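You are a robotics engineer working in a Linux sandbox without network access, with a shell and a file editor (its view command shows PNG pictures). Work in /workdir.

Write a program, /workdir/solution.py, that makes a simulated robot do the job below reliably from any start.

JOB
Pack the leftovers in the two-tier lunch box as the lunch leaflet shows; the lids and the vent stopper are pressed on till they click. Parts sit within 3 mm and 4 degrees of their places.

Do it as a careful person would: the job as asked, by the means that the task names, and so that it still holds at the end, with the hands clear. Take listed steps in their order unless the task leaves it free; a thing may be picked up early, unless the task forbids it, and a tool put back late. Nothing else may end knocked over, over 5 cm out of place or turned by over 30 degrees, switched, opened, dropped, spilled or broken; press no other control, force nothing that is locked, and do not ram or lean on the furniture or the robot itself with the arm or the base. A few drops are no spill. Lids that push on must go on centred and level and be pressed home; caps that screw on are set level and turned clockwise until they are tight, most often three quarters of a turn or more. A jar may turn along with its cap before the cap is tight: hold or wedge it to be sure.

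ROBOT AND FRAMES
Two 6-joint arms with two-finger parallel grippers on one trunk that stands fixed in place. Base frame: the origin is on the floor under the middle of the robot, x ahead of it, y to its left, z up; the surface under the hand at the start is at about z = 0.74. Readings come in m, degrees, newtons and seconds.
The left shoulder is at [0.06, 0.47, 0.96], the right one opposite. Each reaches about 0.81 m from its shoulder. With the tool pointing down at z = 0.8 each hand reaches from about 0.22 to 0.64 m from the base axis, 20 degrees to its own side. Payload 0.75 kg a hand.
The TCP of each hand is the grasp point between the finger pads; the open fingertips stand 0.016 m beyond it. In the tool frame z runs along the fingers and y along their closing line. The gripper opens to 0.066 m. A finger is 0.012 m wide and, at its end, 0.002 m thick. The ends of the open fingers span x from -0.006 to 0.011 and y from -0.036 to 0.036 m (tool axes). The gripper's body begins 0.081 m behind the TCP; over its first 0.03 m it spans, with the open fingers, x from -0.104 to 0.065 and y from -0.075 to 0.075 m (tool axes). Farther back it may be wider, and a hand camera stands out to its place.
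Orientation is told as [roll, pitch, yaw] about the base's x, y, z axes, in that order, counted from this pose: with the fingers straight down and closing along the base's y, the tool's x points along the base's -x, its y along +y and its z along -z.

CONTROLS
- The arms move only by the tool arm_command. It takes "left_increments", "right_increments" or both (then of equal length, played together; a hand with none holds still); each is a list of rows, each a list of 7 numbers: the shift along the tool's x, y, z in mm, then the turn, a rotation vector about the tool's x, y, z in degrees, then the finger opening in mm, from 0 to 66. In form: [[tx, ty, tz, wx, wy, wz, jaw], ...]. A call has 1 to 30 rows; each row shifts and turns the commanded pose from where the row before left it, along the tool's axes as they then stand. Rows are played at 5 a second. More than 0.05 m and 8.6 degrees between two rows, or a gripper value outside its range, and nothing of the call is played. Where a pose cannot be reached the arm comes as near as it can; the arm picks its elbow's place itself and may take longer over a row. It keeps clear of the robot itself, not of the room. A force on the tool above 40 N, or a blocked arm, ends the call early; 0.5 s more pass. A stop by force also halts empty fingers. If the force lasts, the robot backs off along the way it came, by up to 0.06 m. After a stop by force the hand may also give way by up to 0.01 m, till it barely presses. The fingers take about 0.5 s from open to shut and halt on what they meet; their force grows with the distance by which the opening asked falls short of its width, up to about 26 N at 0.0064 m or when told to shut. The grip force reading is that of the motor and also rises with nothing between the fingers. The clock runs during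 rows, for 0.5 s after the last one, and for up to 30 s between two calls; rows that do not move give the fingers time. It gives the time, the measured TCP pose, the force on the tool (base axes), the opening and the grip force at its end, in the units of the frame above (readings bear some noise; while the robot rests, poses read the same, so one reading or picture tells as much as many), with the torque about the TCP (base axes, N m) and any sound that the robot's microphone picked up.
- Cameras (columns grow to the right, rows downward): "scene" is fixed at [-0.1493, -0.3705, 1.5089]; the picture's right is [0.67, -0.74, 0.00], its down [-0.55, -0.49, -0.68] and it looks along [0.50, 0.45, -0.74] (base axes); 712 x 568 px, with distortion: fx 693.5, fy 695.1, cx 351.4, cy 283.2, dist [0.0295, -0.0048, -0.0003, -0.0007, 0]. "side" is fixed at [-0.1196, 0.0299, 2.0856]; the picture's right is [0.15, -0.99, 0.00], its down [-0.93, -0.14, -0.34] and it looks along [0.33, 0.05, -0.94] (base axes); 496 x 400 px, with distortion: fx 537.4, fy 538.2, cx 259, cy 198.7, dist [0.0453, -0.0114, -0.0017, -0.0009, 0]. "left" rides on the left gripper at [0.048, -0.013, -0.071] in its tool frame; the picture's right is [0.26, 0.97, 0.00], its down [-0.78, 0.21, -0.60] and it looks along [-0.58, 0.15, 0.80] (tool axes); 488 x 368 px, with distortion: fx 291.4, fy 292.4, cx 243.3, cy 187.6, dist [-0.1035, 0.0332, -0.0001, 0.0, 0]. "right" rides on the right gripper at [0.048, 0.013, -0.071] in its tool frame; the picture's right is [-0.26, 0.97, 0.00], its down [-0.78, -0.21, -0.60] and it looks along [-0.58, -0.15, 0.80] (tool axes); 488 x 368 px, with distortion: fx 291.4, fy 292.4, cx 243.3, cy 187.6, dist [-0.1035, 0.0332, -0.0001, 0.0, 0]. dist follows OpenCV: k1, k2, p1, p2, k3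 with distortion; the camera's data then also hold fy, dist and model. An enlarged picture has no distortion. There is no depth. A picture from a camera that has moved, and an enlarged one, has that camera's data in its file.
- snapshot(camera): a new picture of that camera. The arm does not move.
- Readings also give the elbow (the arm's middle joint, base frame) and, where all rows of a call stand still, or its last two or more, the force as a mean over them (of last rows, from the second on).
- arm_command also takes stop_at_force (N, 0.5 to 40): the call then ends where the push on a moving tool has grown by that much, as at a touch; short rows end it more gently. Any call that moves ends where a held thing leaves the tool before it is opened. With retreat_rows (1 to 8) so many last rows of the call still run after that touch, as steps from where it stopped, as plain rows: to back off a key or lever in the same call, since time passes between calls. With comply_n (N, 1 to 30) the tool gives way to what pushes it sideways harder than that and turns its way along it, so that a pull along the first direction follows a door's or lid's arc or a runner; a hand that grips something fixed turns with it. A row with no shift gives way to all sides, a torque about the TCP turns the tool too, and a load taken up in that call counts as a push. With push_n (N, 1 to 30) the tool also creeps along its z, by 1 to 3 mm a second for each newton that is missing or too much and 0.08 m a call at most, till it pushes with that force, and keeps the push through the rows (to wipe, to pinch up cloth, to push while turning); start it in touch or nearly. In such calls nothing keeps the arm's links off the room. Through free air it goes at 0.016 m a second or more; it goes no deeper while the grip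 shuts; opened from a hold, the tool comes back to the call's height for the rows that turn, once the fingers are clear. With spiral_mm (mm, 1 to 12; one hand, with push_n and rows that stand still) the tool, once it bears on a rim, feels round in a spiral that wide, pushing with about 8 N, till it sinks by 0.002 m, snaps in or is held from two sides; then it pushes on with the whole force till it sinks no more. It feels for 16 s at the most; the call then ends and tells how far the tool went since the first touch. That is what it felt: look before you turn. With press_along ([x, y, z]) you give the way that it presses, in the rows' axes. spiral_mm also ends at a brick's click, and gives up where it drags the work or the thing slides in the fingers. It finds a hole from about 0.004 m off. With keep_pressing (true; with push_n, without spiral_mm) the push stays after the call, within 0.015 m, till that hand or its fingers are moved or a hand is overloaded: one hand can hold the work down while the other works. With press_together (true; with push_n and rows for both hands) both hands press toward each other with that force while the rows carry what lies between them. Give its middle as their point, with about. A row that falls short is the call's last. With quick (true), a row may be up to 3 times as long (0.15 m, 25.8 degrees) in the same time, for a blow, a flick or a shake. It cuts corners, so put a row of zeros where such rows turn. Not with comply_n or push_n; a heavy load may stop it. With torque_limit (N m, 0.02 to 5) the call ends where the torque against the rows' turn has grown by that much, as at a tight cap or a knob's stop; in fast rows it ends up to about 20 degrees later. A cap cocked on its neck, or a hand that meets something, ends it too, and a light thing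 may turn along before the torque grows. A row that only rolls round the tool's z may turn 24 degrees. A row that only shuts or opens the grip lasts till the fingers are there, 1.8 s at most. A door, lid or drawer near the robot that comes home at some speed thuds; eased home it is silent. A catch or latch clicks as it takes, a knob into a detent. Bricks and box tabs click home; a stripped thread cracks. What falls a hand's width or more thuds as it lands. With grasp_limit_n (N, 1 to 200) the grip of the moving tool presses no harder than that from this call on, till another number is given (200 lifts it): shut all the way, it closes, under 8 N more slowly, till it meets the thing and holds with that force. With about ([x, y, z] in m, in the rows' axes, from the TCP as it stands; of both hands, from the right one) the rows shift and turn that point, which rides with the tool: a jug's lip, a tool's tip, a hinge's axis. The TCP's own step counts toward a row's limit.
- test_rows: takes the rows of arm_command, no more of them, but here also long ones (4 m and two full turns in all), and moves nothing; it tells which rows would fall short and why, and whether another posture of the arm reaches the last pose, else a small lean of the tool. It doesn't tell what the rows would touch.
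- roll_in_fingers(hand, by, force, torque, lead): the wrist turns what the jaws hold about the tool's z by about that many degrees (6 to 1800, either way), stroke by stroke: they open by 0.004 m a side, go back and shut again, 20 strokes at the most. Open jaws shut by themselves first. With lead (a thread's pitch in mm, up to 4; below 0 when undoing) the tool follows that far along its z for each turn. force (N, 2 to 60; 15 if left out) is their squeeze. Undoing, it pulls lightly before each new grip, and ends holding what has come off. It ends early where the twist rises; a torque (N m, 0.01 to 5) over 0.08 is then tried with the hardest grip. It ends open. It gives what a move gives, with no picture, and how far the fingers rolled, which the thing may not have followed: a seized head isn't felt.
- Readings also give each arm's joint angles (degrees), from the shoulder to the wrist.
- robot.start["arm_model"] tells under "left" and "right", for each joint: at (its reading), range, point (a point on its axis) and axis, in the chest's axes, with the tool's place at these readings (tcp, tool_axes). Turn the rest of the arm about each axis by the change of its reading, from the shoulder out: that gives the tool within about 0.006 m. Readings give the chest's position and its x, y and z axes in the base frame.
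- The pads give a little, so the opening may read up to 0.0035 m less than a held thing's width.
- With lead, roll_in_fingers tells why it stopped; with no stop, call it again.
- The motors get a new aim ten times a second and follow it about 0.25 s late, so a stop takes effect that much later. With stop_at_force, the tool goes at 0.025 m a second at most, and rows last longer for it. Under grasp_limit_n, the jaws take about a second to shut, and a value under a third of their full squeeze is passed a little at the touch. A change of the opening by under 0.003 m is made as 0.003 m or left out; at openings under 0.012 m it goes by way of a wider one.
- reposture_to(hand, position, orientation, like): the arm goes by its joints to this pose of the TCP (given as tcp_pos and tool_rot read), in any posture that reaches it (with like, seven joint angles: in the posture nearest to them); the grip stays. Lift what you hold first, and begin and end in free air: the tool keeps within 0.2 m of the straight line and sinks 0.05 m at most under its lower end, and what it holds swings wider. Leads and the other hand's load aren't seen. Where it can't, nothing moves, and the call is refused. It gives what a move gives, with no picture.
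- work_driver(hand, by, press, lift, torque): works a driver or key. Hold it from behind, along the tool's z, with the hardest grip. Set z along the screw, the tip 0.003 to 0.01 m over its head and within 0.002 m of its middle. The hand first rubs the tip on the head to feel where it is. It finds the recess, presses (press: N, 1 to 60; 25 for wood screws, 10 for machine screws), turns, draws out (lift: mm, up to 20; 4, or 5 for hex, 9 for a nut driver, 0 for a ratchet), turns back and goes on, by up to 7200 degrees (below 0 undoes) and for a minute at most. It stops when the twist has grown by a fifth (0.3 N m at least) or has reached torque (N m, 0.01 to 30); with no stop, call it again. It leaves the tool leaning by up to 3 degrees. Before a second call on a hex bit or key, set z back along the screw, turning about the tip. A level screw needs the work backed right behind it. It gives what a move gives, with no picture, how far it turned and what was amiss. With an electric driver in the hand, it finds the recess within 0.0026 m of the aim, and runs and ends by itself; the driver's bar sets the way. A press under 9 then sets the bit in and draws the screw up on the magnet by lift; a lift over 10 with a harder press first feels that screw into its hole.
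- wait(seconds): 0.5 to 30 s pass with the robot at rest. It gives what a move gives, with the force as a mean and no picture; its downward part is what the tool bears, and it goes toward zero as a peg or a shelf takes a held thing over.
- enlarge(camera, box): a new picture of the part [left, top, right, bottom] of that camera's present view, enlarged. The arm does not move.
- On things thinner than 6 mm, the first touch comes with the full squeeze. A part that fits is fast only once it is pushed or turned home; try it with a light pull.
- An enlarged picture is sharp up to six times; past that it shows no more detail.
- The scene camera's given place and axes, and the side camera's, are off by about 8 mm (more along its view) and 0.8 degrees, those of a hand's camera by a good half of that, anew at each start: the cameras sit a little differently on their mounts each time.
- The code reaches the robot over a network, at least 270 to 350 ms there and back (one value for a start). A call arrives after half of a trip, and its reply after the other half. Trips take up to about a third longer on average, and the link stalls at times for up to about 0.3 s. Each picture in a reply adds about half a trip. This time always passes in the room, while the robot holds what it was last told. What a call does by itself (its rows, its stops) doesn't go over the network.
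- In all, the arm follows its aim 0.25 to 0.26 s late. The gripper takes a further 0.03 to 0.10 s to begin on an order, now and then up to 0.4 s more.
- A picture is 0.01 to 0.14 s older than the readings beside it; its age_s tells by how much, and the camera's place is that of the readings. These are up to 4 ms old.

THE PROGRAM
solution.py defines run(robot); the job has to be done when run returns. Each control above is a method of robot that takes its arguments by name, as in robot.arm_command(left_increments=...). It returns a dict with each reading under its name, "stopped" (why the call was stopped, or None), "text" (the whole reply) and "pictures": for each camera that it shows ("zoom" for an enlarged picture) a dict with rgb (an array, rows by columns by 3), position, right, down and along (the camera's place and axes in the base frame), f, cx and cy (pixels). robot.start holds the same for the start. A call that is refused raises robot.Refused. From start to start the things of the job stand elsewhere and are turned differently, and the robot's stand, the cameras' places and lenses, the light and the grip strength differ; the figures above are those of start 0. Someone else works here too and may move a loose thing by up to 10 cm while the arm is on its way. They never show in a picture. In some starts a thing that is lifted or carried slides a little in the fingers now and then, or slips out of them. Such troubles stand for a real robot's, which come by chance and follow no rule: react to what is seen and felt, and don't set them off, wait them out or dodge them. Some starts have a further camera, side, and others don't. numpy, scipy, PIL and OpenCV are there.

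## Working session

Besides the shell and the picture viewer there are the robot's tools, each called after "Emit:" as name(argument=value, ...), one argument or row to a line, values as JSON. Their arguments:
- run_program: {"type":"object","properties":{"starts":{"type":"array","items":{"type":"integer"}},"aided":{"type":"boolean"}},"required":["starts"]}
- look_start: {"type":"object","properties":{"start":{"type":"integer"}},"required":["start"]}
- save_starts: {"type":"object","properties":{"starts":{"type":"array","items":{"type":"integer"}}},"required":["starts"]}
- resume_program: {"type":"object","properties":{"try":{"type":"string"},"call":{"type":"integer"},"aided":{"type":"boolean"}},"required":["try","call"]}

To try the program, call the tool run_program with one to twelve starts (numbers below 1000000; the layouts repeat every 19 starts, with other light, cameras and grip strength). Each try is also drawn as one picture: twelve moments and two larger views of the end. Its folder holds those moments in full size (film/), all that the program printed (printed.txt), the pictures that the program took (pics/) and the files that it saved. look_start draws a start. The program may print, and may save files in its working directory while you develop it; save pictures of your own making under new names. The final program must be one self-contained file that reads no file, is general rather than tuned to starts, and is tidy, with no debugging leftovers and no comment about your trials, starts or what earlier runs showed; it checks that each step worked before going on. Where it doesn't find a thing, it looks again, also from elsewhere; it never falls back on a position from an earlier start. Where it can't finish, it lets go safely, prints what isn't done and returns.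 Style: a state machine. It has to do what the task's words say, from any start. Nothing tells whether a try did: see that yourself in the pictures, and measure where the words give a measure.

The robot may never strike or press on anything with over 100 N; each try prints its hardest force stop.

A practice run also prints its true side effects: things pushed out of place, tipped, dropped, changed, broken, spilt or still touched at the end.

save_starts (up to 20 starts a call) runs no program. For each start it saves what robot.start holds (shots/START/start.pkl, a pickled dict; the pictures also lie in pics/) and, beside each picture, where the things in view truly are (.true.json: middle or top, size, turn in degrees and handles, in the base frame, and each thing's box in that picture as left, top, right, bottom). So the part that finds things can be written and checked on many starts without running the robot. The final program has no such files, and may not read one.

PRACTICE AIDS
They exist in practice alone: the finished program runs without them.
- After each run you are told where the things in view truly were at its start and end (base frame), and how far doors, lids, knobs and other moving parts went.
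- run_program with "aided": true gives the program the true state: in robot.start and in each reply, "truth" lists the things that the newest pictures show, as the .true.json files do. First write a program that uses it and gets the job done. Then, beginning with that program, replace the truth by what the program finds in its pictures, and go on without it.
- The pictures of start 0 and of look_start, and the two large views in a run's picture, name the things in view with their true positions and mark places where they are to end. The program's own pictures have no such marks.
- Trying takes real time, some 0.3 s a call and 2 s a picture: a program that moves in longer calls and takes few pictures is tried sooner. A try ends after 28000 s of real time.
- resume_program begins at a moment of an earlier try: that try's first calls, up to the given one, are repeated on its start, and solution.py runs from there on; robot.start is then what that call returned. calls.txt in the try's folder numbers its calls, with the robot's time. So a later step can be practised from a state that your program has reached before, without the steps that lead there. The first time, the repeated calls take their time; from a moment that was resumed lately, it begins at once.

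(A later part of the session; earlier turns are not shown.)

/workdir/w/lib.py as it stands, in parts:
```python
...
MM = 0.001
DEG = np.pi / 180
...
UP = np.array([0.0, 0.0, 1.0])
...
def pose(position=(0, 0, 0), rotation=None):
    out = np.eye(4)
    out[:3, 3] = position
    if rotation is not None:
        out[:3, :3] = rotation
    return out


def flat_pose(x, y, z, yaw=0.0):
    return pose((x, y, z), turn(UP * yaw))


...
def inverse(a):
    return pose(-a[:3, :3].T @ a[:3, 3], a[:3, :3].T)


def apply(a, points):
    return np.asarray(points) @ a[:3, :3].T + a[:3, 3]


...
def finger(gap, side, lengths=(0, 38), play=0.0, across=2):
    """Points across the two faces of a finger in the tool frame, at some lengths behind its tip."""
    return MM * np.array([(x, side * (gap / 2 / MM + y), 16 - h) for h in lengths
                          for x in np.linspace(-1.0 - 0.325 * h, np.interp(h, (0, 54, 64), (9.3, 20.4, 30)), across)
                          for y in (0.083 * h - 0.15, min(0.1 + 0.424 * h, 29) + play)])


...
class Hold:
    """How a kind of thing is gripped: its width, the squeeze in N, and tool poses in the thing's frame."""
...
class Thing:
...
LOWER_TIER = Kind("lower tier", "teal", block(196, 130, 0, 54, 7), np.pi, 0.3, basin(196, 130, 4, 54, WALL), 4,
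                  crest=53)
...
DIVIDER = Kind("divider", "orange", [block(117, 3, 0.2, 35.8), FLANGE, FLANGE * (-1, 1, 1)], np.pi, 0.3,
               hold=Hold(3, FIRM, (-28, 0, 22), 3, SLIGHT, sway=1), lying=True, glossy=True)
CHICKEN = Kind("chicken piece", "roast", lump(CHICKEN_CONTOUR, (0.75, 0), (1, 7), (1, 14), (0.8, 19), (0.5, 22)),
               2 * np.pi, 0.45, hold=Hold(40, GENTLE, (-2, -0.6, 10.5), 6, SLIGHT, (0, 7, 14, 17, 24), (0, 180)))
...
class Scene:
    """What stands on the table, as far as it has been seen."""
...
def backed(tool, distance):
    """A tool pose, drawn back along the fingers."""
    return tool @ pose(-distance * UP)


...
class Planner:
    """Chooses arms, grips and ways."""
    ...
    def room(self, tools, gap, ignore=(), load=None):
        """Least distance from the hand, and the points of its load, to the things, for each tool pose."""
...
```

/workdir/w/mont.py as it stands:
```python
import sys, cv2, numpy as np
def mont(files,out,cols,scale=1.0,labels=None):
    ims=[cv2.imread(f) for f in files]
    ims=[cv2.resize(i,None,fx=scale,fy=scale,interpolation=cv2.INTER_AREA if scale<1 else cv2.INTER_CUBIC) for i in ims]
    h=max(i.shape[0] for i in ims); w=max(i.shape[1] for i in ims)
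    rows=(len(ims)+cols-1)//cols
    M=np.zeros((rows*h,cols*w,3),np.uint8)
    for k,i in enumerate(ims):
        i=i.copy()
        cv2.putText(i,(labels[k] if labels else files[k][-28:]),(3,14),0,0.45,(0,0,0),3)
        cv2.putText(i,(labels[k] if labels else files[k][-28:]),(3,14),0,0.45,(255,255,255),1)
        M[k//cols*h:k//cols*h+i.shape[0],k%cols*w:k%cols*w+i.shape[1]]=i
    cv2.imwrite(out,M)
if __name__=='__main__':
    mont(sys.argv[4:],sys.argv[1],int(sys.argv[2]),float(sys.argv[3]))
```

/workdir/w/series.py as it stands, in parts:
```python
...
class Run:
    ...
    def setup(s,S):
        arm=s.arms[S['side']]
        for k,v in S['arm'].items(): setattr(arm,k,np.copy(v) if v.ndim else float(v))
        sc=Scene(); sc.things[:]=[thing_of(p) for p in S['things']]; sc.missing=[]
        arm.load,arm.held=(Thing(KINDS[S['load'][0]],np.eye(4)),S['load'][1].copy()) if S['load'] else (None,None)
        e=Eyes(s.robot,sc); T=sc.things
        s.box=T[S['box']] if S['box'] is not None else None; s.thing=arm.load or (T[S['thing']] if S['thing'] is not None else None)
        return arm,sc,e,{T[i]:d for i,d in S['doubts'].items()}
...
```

```bash
cd /workdir && cat > w/t68.py <<'E'
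from data import *
sc=Scene(); box=Thing(LOWER_TIER,flat_pose(.4,0,.744)); sc.things+=[box,Thing(DIVIDER,box.pose@flat_pose(0,0,.004,np.pi/2)),Thing(CHICKEN,box.pose@flat_pose(-.051,-.031,.004))]
pl=Planner(sc,[])
for other in (0,1):
  for roll in (14,17,19,21):
    h=Hold(40,4,(-2,-.6,10.5),6,(0,),(roll,),(0,))
    for row in (1,-1):
      sc.things[-1].pose=box.pose@flat_pose(-.051,-.031*row,.004+other*.0)
      out=[]
      for dy in (0,1.5,3):
        for gap in (43.5,45.5):
            W=box.pose@flat_pose(-.051,row*(.031+dy*MM),.004); T=W@np.array(h.grips); ig=[] if other else [sc.things[-1]]
            r=np.min([pl.room(at,gap*MM,ig) for at in (T,backed(T,.05),T+(pose(.025*UP)-np.eye(4)))],0)
            out.append('%5.1f'%(r.max()*1e3))
        out.append('|')
      tips=apply(h.grips[0],np.vstack([finger(.038,s,(0,)) for s in (1,-1)]))[::4,2]*1e3
      print('other',other,'roll',roll,'row',row,*out,tips)
E
python3 w/t68.py; grep -v "look\|settle" runs/025_start21/dev.txt | grep -n -B12 -A6 "SETBACK" | cut -c1-200 | head -90
```

```text
other 0 roll 14 row 1   3.1   2.3 |   1.7   1.1 |   0.6  -0.4 | [ 3.03 12.15]
other 0 roll 14 row -1   2.0   1.3 |   0.8  -0.1 |  -0.6  -1.1 | [ 3.03 12.15]
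other 0 roll 17 row 1   5.9   4.9 |   4.4   3.4 |   2.9   1.9 | [ 3.24 14.26]
other 0 roll 17 row -1   4.7   3.7 |   3.2   2.2 |   1.7   0.8 | [ 3.24 14.26]
other 0 roll 19 row 1   6.0   5.7 |   6.0   5.3 |   4.8   3.8 | [ 3.38 15.66]
other 0 roll 19 row -1   6.0   5.6 |   5.1   4.1 |   3.6   2.6 | [ 3.38 15.66]
other 0 roll 21 row 1   6.0   5.7 |   6.0   5.7 |   6.0   5.5 | [ 3.52 17.03]
other 0 roll 21 row -1   6.0   5.7 |   6.0   5.7 |   5.2   4.3 | [ 3.52 17.03]
other 1 roll 14 row 1   3.1   2.3 |   1.7   1.1 |   0.6  -0.4 | [ 3.03 12.15]
other 1 roll 14 row -1   2.0   1.3 |   0.8  -0.1 |  -0.6  -1.1 | [ 3.03 12.15]
other 1 roll 17 row 1   5.9   4.9 |   4.4   3.4 |   2.9   1.9 | [ 3.24 14.26]
other 1 roll 17 row -1   4.7   3.7 |   3.2   2.2 |   1.7   0.8 | [ 3.24 14.26]
other 1 roll 19 row 1   6.0   5.5 |   6.0   5.3 |   4.8   3.8 | [ 3.38 15.66]
other 1 roll 19 row -1   6.0   5.5 |   5.1   4.1 |   3.6   2.6 | [ 3.38 15.66]
other 1 roll 21 row 1   5.3   4.5 |   6.0   5.3 |   6.0   5.5 | [ 3.52 17.03]
other 1 roll 21 row -1   5.4   4.6 |   6.0   5.3 |   5.2   4.3 | [ 3.52 17.03]
51-> set_down chicken piece call 177 t=506
52-  lower 182 entry 4 (0.7 -0.7 2.0|-0.3 -0.1 0.1) F [ 0.   1.4 -0.7]
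53-> release chicken piece call 182 t=518
54-> check chicken piece call 185 t=523
55-  OFF chicken piece [-49.4  32.2   4. ] yaw -0.1 TRUE [-49.4  32.3   4. ] yaw 0 tilt 0
56-  others
57-> plan chicken piece call 189 t=529
58-  leg left last cost 3.1 pick [ 24.     0.   -82.96] place [377.06 132.53 771.02] [ 24.    0.  -82.9] open 54 cpu 0.1
59-> approach chicken piece call 189 t=530
60-> grasp chicken piece call 193 t=538
61-  STOPPED stopped in row 4 (left hand): the held thing left the tool; the commanded pose is now the measured one
62-  EXC Interrupted  ['grasp', 'move', 'follow', 'play']
63:  SETBACK 1 grasp chicken piece -> recover call 202
64-> recover chicken piece call 202 t=559
65-> dropped chicken piece call 204 t=562
66:  SETBACK 2 dropped chicken piece -> search call 207
67-> search chicken piece call 207 t=566
68-> plan chicken piece call 214 t=586
69-  leg left last cost 5.6 pick [ 24.     0.   -81.58] place [378.5  131.47 770.94] [ 24.     0.   -83.14] open 46 cpu 0.1
70-> preview chicken piece call 214 t=586
71-> approach chicken piece call 218 t=597
72-> grasp chicken piece call 222 t=605
--
77-> set_down chicken piece call 231 t=626
78-  lower 239 entry 45 (0.2 0.6 1.2|0.2 -0.0 -0.1) F [-1.1  1.4  1.7]
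79-> release chicken piece call 239 t=646
80-> check chicken piece call 242 t=651
81-  OFF chicken piece [-51.9  30.7   4. ] yaw 4.3 TRUE [-51.5  31.5   4. ] yaw 4 tilt 0
82-  others
83-> plan chicken piece call 246 t=658
84-  leg left last cost 3.6 pick [ 24.     0.   -78.94] place [379.53 131.06 770.9 ] [ 24.     0.   -83.26] open 54 cpu 0.1
85-> approach chicken piece call 246 t=658
86-> grasp chicken piece call 250 t=666
87-  STOPPED stopped in row 4 (left hand): the held thing left the tool; the commanded pose is now the measured one
88-  EXC Interrupted  ['grasp', 'move', 'follow', 'play']
89:  SETBACK 3 grasp chicken piece -> recover call 259
90-> recover chicken piece call 259 t=689
91-> dropped chicken piece call 261 t=693
92:  SETBACK 4 dropped chicken piece -> search call 264
93-> search chicken piece call 264 t=696
94-> plan chicken piece call 271 t=715
95-  leg left last cost 6.9 pick [ 24.   -10.   -78.28] place [379.19 133.85 772.09] [ 24.   -10.   -83.43] open 46 cpu 0.1
96-> preview chicken piece call 271 t=715
97-> approach chicken piece call 275 t=726
98-> grasp chicken piece call 279 t=733
--
117-> check chicken piece call 327 t=840
118-  others
119-> tick_off chicken piece call 331 t=846
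120-  RESULT chicken piece [-52.4  30.6   4. ] yaw -0.2 TRUE [-52.1  30.6   4. ] yaw 0 tilt 0 corr 4 setb 4
121-> plan chicken piece call 331 t=846
122-  leg right relay cost 8.1 pick [ 14.   -10.    92.29] place [ 241.11 -104.83  768.41] [ 14.  -10.  141.1] open 54 cpu 1.8
123-> approach chicken piece call 344 t=859
124-> grasp chicken piece call 348 t=869
125-  gap 38.9 (-0.3 0.0 0.3|0.0 0.0 0.0)
126-> carry chicken piece call 354 t=881
127-  STOPPED stopped in row 5 (right hand): the held thing left the tool; the commanded pose is now the measured one
128-  EXC Interrupted  ['carry', 'close_in', 'travel', 'follow', 'play']
129:  SETBACK 1 carry chicken piece -> recover call 355
130-> recover chicken piece call 355 t=883
131-> dropped chicken piece call 357 t=886
132:  SETBACK 2 dropped chicken piece -> search call 360
133-> search chicken piece call 360 t=889
134-> plan chicken piece call 369 t=907
135-  leg right relay cost 9.6 pick [ 17.   -10.    96.23] place [ 241.88 -104.12  769.33] [ 17.   -10.   141.21] open 54 cpu 1.8
136-> approach chicken piece call 388 t=922
137-> grasp chicken piece call 392 t=930
138-  gap 37.7 (0.2 0.0 0.6|0.0 0.0 0.0)
--
473-> tick_off fluted cup call 1199 t=2554
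474-  RESULT fluted cup [ 51.5 -30.5  10. ] yaw 0.0 TRUE [ 51.7 -30.5   9.5] yaw 0 tilt 0 corr 0 setb 0
475-> plan plum call 1199 t=2554
476-  leg right last cost 2.9 pick [ -0.   -10.    24.75] place [399.7   33.07 842.03] [  0.   -10.    51.77] open 45 cpu 0.2
477-> preview plum call 1199 t=2554
478-> approach plum call 1204 t=2567
479-> grasp plum call 1208 t=2575
480-  gap 29.6 (-0.6 0.0 0.0|0.0 0.0 0.0)
481-> carry plum call 1215 t=2585
482-  STOPPED stopped in row 13 (right hand): the held thing left the tool; the commanded pose is now the measured one
483-  HEARD 1216 thud
484-  EXC Interrupted  ['carry', 'close_in', 'travel', 'follow', 'play']
485:  SETBACK 1 carry plum -> recover call 1216
486-> recover plum call 1216 t=2590
487-> dropped plum call 1218 t=2593
488:  SETBACK 2 dropped plum -> search call 1221
489-> search plum call 1221 t=2596
490-> plan plum call 1230 t=2616
491-  leg right last cost 3.6 pick [  0.   -20.    96.27] place [398.68  31.6  842.06] [  0.   -20.    36.81] open 45 cpu 0.9
492-> preview plum call 1230 t=2617
493-> approach plum call 1235 t=2630
```

```bash
cd /workdir && cat > w/t69.py <<'E'
from series import *
for run,n0 in (('runs/025_start20',264),('runs/025_start22',0)):
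    r=Run(run); 
    for i,S in enumerate(r.series):
        if S['state']=='search' and S['n']>=n0:
            arm,sc,e,d=r.setup(S); l=S['looks'][-1]
            tr=l['truth']; b=[u for u in tr if u['name'].startswith('lower')]; c=[u for u in tr if 'chicken' in u['name']]
            if b:
                B=flat_pose(*b[0]['centre'][:2],b[0]['centre'][2]-.027,b[0]['yaw']*DEG)
                print(run,S['n'],[(np.round(apply(inverse(B),u['centre'])*1e3,1),round(u['yaw']-b[0]['yaw']),u['tilt']) for u in c])
E
python3 w/t69.py; grep -v "look\|settle" runs/025_start22/dev.txt | cut -c1-200 | sed -n 8,200p | grep -v "^  load"
```

```text
runs/025_start20 264 [(array([-55.3,  42. ,  15. ]), 2, 0), (array([ 283.7, -134. ,   15. ]), 4, 0)]
runs/025_start20 271 [(array([-55.3,  42. ,  15. ]), 2, 0), (array([ 283.7, -134. ,   15. ]), 4, 0)]
runs/025_start20 277 [(array([-55.3,  42. ,  15. ]), 2, 0), (array([ 283.7, -134. ,   15. ]), 4, 0)]
runs/025_start20 283 [(array([-55.3,  42. ,  15. ]), 2, 0), (array([ 283.7, -134. ,   15. ]), 4, 0)]
runs/025_start22 157 [(array([286.4, -91.1,  15. ]), -3, 0), (array([391.3, -87.4,  15. ]), 7, 0)]
runs/025_start22 233 [(array([-52.1,  30.2,  15. ]), 2, 0), (array([392.2, -85.4,  15. ]), 7, 0)]
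runs/025_start22 260 [(array([-52.2,  32.2,  15. ]), 3, 0), (array([392.2, -85.4,  15. ]), 7, 0)]
runs/025_start22 291 [(array([-53.2,  34.2,  15. ]), 0, 0), (array([392.2, -85.4,  15. ]), 7, 0)]
runs/025_start22 316 [(array([-52.5,  42.2,  15. ]), 3, 0), (array([391.3, -87.4,  15. ]), 7, 0)]
runs/025_start22 323 [(array([-52.5,  42.2,  15. ]), 3, 0), (array([391.3, -87.4,  15. ]), 7, 0)]
runs/025_start22 329 [(array([-52.5,  42.2,  15. ]), 3, 0), (array([391.3, -87.4,  15. ]), 7, 0)]
runs/025_start22 336 [(array([-52.5,  42.2,  15. ]), 3, 0), (array([391.3, -87.4,  15. ]), 7, 0)]
runs/025_start22 343 [(array([-52.5,  42.2,  15. ]), 3, 0), (array([391.3, -87.4,  15. ]), 7, 0)]
> grasp divider call 45 t=258
  gap 1.8 (-0.2 0.0 0.3|0.0 0.0 0.0)
> carry divider call 50 t=267
> set_down divider call 54 t=279
  JAM 63 entry 57 (3.6 -0.9 41.4|-0.4 -0.7 0.1) F [1.8 0.9 2.8]
> carry divider call 64 t=303
> set_down divider call 68 t=312
  JAM 77 entry 57 (3.0 -1.9 44.1|-0.8 -0.8 -0.3) F [-1.7  0.6  8. ]
> carry divider call 78 t=333
> set_down divider call 82 t=342
  JAM 88 entry 57 (4.4 -3.2 46.6|-1.1 -1.2 -0.2) F [ 0.9  0.  10.9]
> carry divider call 89 t=359
> set_down divider call 93 t=369
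  JAM 98 entry 55 (1.6 -0.9 49.7|-0.5 -0.5 -0.1) F [0.9 0.  1.9]
> carry divider call 99 t=383
> set_down divider call 103 t=392
  JAM 111 entry 57 (4.7 -2.7 47.5|-1.1 -1.2 -0.3) F [ 0.2  0.9 11.4]
> carry divider call 112 t=414
> set_down divider call 116 t=423
  JAM 119 entry 57 (1.5 -0.8 50.7|-0.3 -0.5 0.1) F [ 1.1 -1.   1.7]
  SETBACK 1 set_down divider -> put_back call 120
> put_back divider call 120 t=433
> carry divider call 120 t=433
  STOPPED stopped in row 7 (left hand): the force on the tool passed its limit at 41 N (the readings are from after the stop); the commanded pose is now the measured one
  EXC Interrupted  ['carry', 'close_in', 'move', 'follow', 'play']
  SETBACK 2 carry divider -> recover call 123
> recover divider call 123 t=443
> put_back divider call 125 t=448
> carry divider call 125 t=448
> set_down divider call 129 t=457
  JAM 137 entry 5 (6.1 1.2 10.3|0.3 -1.9 -0.1) F [-2.3 -0.8 20.6]
> release divider call 137 t=480
> plan divider call 140 t=486
  leg left last cost 0.5 pick [0.   0.   0.04] place [378.99 142.89 779.72] [ 0.   0.  -1.3] open 17 cpu 0.0
> preview divider call 140 t=486
  MISSES lower tier 0.00 0.82 [402.99 142.35 767.72] [[0.384, 0.228, 0.767]]
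  SETBACK 3 preview divider -> find_box call 142
> find_box divider call 142 t=491
> plan divider call 148 t=507
  leg left last cost 0.6 pick [0.   0.   0.04] place [361.71 231.45 779.72] [ 0.    0.   -2.25] open 17 cpu 0.0
> preview divider call 148 t=507
> approach divider call 152 t=514
  MISSES divider 0.23 1.00 [322.17 515.7  761.43] [[0.332, 0.514, 0.773], [0.466, 0.597, 0.762]]
  SETBACK 4 approach divider -> search call 154
> search divider call 154 t=518
> plan divider call 163 t=534
  leg left last cost 1.3 pick [  0.    10.   168.28] place [358.26 231.35 778.81] [ 0.   10.   -1.38] open 17 cpu 0.0
> preview divider call 163 t=534
> approach divider call 167 t=542
> grasp divider call 171 t=551
  gap 1.8 (-0.2 0.0 0.0|0.0 0.0 0.0)
> carry divider call 178 t=561
> set_down divider call 182 t=576
  lower 189 entry 57 (0.8 -0.2 1.6|-0.1 -0.2 -0.0) F [-1.9  0.9  0. ]
> release divider call 189 t=593
> check divider call 192 t=597
  others
> tick_off divider call 195 t=602
  RESULT divider [-0.1  0.1  4. ] yaw 0.2 TRUE [0. 0. 4.] yaw 0 tilt 0 corr 0 setb 4
> plan chicken piece call 195 t=602
  leg left last cost 7.3 pick [ 14.   -20.   -95.28] place [409.09 282.88 769.73] [ 14.  -20.  -91.7] open 54 cpu 0.1
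> preview chicken piece call 196 t=603
> approach chicken piece call 200 t=610
> grasp chicken piece call 204 t=618
  gap 38.9 (0.3 0.0 0.7|0.0 0.0 0.0)
> carry chicken piece call 211 t=632
> set_down chicken piece call 215 t=644
  lower 227 entry 61 (-0.0 0.7 0.8|-0.0 -0.0 0.0) F [-0.5  0.8  2.1]
> release chicken piece call 227 t=674
> check chicken piece call 230 t=679
  OFF chicken piece [-51.5  29.5   4. ] yaw 1.0 TRUE [-52.1  30.2   4. ] yaw 2 tilt 0
  others
> plan chicken piece call 233 t=685
  SETBACK 1 plan chicken piece -> search call 233
> search chicken piece call 233 t=685
> check chicken piece call 239 t=701
  OFF chicken piece [-50.1  26.8  14. ] yaw 0.8 TRUE [-52.1  30.2   4. ] yaw 2 tilt 0
  others chi [-50.1  26.8  14. ] [-52.1  30.2   4. ] ;
> plan chicken piece call 242 t=709
  leg left last cost 9.6 pick [-14.    10.    88.89] place [411.95 289.74 767.6 ] [-14.    10.    88.12] open 46 cpu 0.2
> preview chicken piece call 242 t=709
> approach chicken piece call 246 t=720
> grasp chicken piece call 250 t=727
  STOPPED stopped in row 4 (left hand): the held thing left the tool; the commanded pose is now the measured one
  EXC Interrupted  ['grasp', 'move', 'follow', 'play']
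  SETBACK 2 grasp chicken piece -> recover call 255
> recover chicken piece call 255 t=737
> dropped chicken piece call 257 t=739
  SETBACK 3 dropped chicken piece -> search call 260
> search chicken piece call 260 t=743
> check chicken piece call 266 t=759
  OFF chicken piece [-48.5  30.6  13.9] yaw 3.2 TRUE [-52.2  32.2   4. ] yaw 3 tilt 0
  others chi [-48.5  30.6  13.9] [-52.2  32.2   4. ] ;
> plan chicken piece call 269 t=766
  leg left last cost 9.2 pick [-17.   -10.    91.17] place [411.85 284.39 770.  ] [-17.   -10.    87.97] open 54 cpu 0.2
> preview chicken piece call 269 t=766
> approach chicken piece call 273 t=774
> grasp chicken piece call 277 t=782
  STOPPED stopped in row 3 (left hand): the held thing left the tool; the commanded pose is now the measured one
  EXC Interrupted  ['grasp', 'move', 'follow', 'play']
  SETBACK 4 grasp chicken piece -> recover call 286
> recover chicken piece call 286 t=796
> dropped chicken piece call 288 t=799
  SETBACK 5 dropped chicken piece -> search call 291
> search chicken piece call 291 t=803
> check chicken piece call 297 t=822
  OFF chicken piece [-48.6  31.1  14. ] yaw 0.2 TRUE [-53.2  34.2   4. ] yaw 0 tilt 0
  others chi [-48.6  31.1  14. ] [-53.2  34.2   4. ] ;
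> plan chicken piece call 300 t=831
  leg left last cost 7.1 pick [ 17.     0.   -92.24] place [413.25 278.45 768.71] [ 17.    -0.   -92.49] open 54 cpu 0.3
> preview chicken piece call 300 t=831
> approach chicken piece call 304 t=841
> grasp chicken piece call 308 t=849
  gap 2.2 (0.0 0.0 0.0|0.0 0.0 0.0)
> dropped chicken piece call 313 t=863
  SETBACK 6 dropped chicken piece -> search call 316
> search chicken piece call 316 t=868
> plan chicken piece call 323 t=885
  SETBACK 7 plan chicken piece -> search call 323
> search chicken piece call 323 t=886
> plan chicken piece call 329 t=904
  SETBACK 8 plan chicken piece -> search call 329
> search chicken piece call 329 t=905
> plan chicken piece call 336 t=930
  SETBACK 9 plan chicken piece -> search call 336
> search chicken piece call 336 t=930
> plan chicken piece call 343 t=952
  SETBACK 10 plan chicken piece -> search call 343
> search chicken piece call 343 t=953
> plan chicken piece call 350 t=973
  SETBACK 11 plan chicken piece -> finish call 350
> finish chicken piece call 350 t=973
> report chicken piece call 353 t=982
```

```bash
cd /workdir && ls runs/025_start20/ov | tr '\n' ' '; python3 w/mont.py w/a.png 2 0.8 runs/025_start20/ov/{0156,0158,0160,0216}.jpg
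```

```text
0038.jpg 0040.jpg 0042.jpg 0044.jpg 0052.jpg 0054.jpg 0070.jpg 0071.jpg 0124.jpg 0126.jpg 0137.jpg 0139.jpg 0152.jpg 0154.jpg 0156.jpg 0158.jpg 0160.jpg 0162.jpg 0164.jpg 0166.jpg 0168.jpg 0170.jpg 0172.jpg 0174.jpg 0176.jpg 0178.jpg 0181.jpg 0183.jpg 0185.jpg 0187.jpg 0189.jpg 0191.jpg 0193.jpg 0195.jpg 0197.jpg 0199.jpg 0201.jpg 0203.jpg 0205.jpg 0207.jpg 0209.jpg 0211.jpg 0214.jpg 0216.jpg 0224.jpg 0226.jpg 0241.jpg 0242.jpg 0244.jpg 0246.jpg 0260.jpg 0262.jpg 0264.jpg 0266.jpg 0268.jpg 0271.jpg 0273.jpg 0275.jpg 0277.jpg 0279.jpg 0281.jpg 0283.jpg 0285.jpg 0287.jpg 0289.jpg 
```

View /workdir/w/a.png

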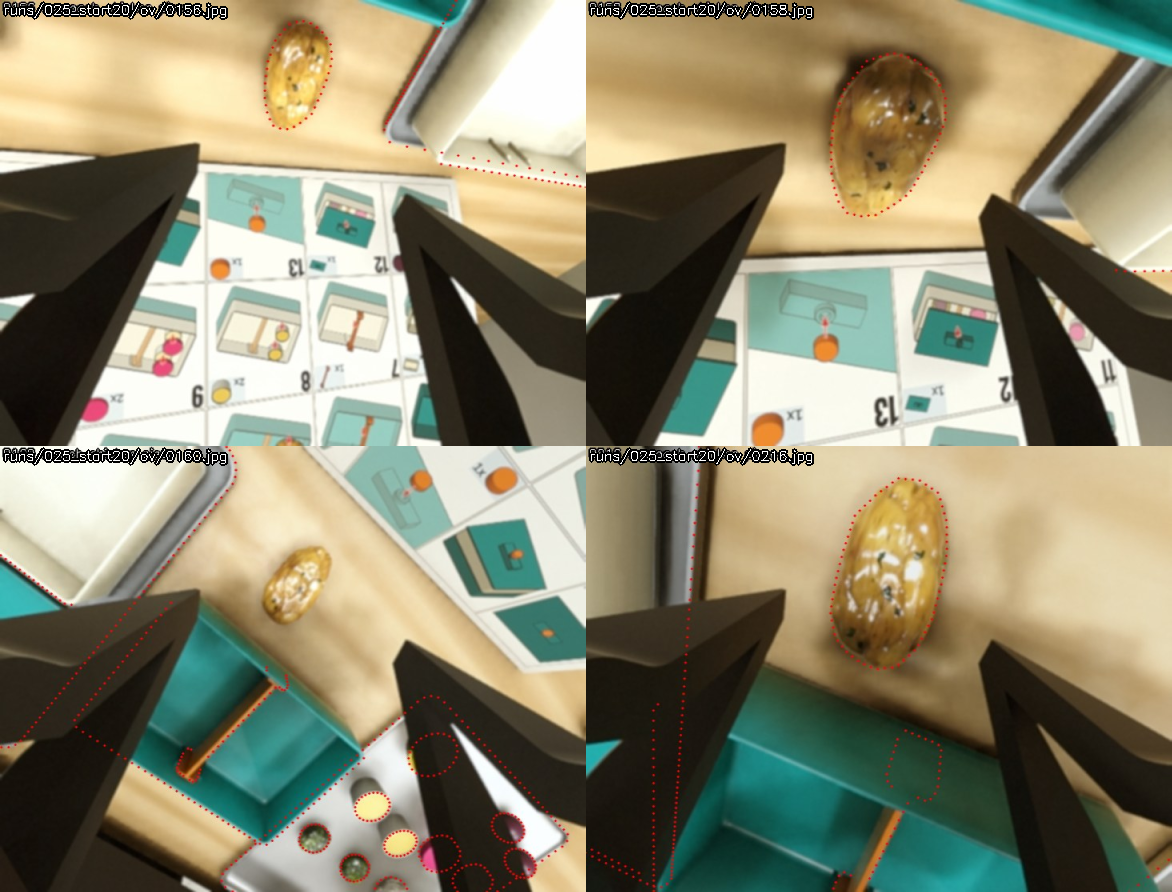

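```bash
cd /workdir && grep "load\|JAM" runs/025_start22/dev.txt | head -24 | cut -c1-120; python3 w/mont.py w/a.png 3 0.6 runs/025_start22/ov/{0052,0054,0066,0068,0080,0082,0114,0116,0122}.jpg; cat w/t65.py | head -30; python3 w/t65.py 2>&1 | tail -16
```

```text
  load q0.48 seen0.32 (-0.3 0.2 -1.0|-0.6 1.3 0.0) gap 1.8
  load q0.59 seen0.37 (-0.6 0.8 -1.0|-1.6 2.4 0.1) gap 1.8
  JAM 63 entry 57 (3.6 -0.9 41.4|-0.4 -0.7 0.1) F [1.8 0.9 2.8]
  load q0.42 seen0.37 (-0.6 1.1 -2.7|-2.1 2.9 0.4) gap 1.8
  load q0.42 seen0.38 (-1.2 1.4 -3.7|-2.5 3.5 0.2) gap 1.8
  JAM 77 entry 57 (3.0 -1.9 44.1|-0.8 -0.8 -0.3) F [-1.7  0.6  8. ]
  load q0.42 seen0.38 (-1.4 1.7 -4.7|-2.8 4.1 0.2) gap 1.8
  load q0.49 seen0.39 (-2.1 1.9 -5.6|-3.1 5.0 0.1) gap 1.8
  JAM 88 entry 57 (4.4 -3.2 46.6|-1.1 -1.2 -0.2) F [ 0.9  0.  10.9]
  load q0.53 seen0.41 (-2.1 2.0 -6.3|-2.9 5.6 -0.1) gap 1.8
  load q0.60 seen0.40 (-2.3 2.3 -6.4|-3.4 6.2 -0.4) gap 1.8
  JAM 98 entry 55 (1.6 -0.9 49.7|-0.5 -0.5 -0.1) F [0.9 0.  1.9]
  load q0.61 seen0.42 (-2.4 2.6 -6.3|-3.6 6.9 -0.7) gap 1.8
  load q0.65 seen0.44 (-2.6 2.8 -5.5|-3.2 7.5 -0.9) gap 1.8
  JAM 111 entry 57 (4.7 -2.7 47.5|-1.1 -1.2 -0.3) F [ 0.2  0.9 11.4]
  load q0.62 seen0.44 (-2.5 3.0 -5.8|-3.4 8.1 -1.1) gap 1.8
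  load q0.49 seen0.52 (-2.5 3.2 -5.3|-3.3 8.6 -1.2) gap 1.8
  JAM 119 entry 57 (1.5 -0.8 50.7|-0.3 -0.5 0.1) F [ 1.1 -1.   1.7]
  load q0.50 seen0.51 (-2.4 3.4 -4.9|-3.4 9.2 -1.3) gap 1.8
  load q0.24 seen0.52 (-0.1 3.4 -4.6|-3.1 9.4 -1.5) gap 1.8
  load q0.95 seen0.39 (2.0 3.2 2.8|-2.3 8.2 -2.0) gap 1.8
  JAM 137 entry 5 (6.1 1.2 10.3|0.3 -1.9 -0.1) F [-2.3 -0.8 20.6]
  load q0.98 seen0.37 (-0.9 -0.0 0.2|0.1 0.1 0.1) gap 1.8
  load q1.00 seen0.37 (-1.0 -0.1 0.6|0.2 0.0 0.2) gap 1.8
import re,glob,collections,numpy as np
D=collections.defaultdict(list)
for f in sorted(glob.glob('runs/02[345]_*/dev.txt')):
    kind=None
    for l in open(f):
        m=re.match(r'> carry (.*) call (\d+)',l)
        if m: kind,n=m.groups()
        m=re.match(r'  load q([\d.]+) seen([\d.]+) \((.*)\|(.*)\)',l)
        if m: D[kind].append((float(m[1]),float(m[2]),np.array(m[3].split(),float),np.array(m[4].split(),float),f[5:-8],n))
for k,v in D.items():
    q=np.array([x[0] for x in v]); print(k,len(v),'q pct',np.percentile(q,[0,2,5,25,50]).round(2),'seen',np.percentile([x[1] for x in v],[0,50]).round(2),'max shift',np.abs([x[2] for x in v]).max(0),'rot',np.abs([x[3] for x in v]).max(0))
    print('    low:',sorted({(x[4][2:],x[5],x[0]) for x in v if x[0]<.7 and x[4]!='025_start22'})[:12])
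upper tier 58 q pct [0.   0.   0.   0.   0.07] seen [0.   0.01] max shift [3.  0.5 1.3] rot [0.6 0.4 0.4]
    low: [('3_start14', '358', 0.0), ('3_start15', '497', 0.22), ('3_start15', '497', 0.38), ('3_start18', '419', 0.0), ('3_start3', '457', 0.12), ('3_start3', '457', 0.15), ('3_start8', '439', 0.67), ('3_start9', '588', 0.0), ('4_start10', '51', 0.67), ('4_start12', '52', 0.0), ('4_start2', '65', 0.0), ('4_start6', '51', 0.07)]
sauce pot 106 q pct [0.73 0.83 0.85 0.94 0.98] seen [0.7  0.74] max shift [2.1 0.8 3.5] rot [0. 0. 0.]
    low: []
pot lid 102 q pct [0.56 0.63 0.67 0.8  0.92] seen [0.74 0.77] max shift [2.  0.9 6.5] rot [0. 0. 0.]
    low: [('3_start15', '766', 0.67), ('3_start8', '727', 0.56), ('3_start8', '727', 0.68), ('3_start8', '754', 0.68), ('3_start8', '840', 0.6), ('3_start8', '840', 0.68), ('5_start21', '971', 0.65), ('5_start27', '1056', 0.64), ('5_start27', '838', 0.63)]
closed pot 20 q pct [0.65 0.7  0.77 0.8  0.94] seen [0.75 0.77] max shift [1.7 0.5 1.7] rot [0. 0. 0.]
    low: [('5_start27', '1128', 0.65)]
fluted cup 124 q pct [0.43 0.46 0.52 0.66 0.77] seen [0.74 0.78] max shift [4.2 0.7 3. ] rot [0. 0. 0.]
    low: [('3_start11', '892', 0.64), ('3_start13', '1029', 0.56), ('3_start13', '1061', 0.66), ('3_start13', '989', 0.61), ('3_start15', '824', 0.47), ('3_start15', '865', 0.69), ('3_start3', '894', 0.68), ('3_start3', '925', 0.65), ('3_start3', '925', 0.66), ('3_start8', '1016', 0.69), ('3_start8', '952', 0.56), ('3_start9', '1110', 0.62)]
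plum 115 q pct [0.73 0.79 0.84 0.93 0.98] seen [0.64 0.7 ] max shift [1.9 0.8 3.1] rot [0. 0. 0.]
    low: []
lid 28 q pct [0.72 0.74 0.75 0.88 0.98] seen [0.14 0.2 ] max shift [4.1 0.6 4.6] rot [1.3 0.6 0.5]
    low: []
vent stopper 48 q pct [0.65 0.91 0.93 1.   1.  ] seen [0.51 0.57] max shift [2.3 0.8 2.4] rot [0. 0. 0.]
    low: [('3_start13', '1279', 0.65)]
```

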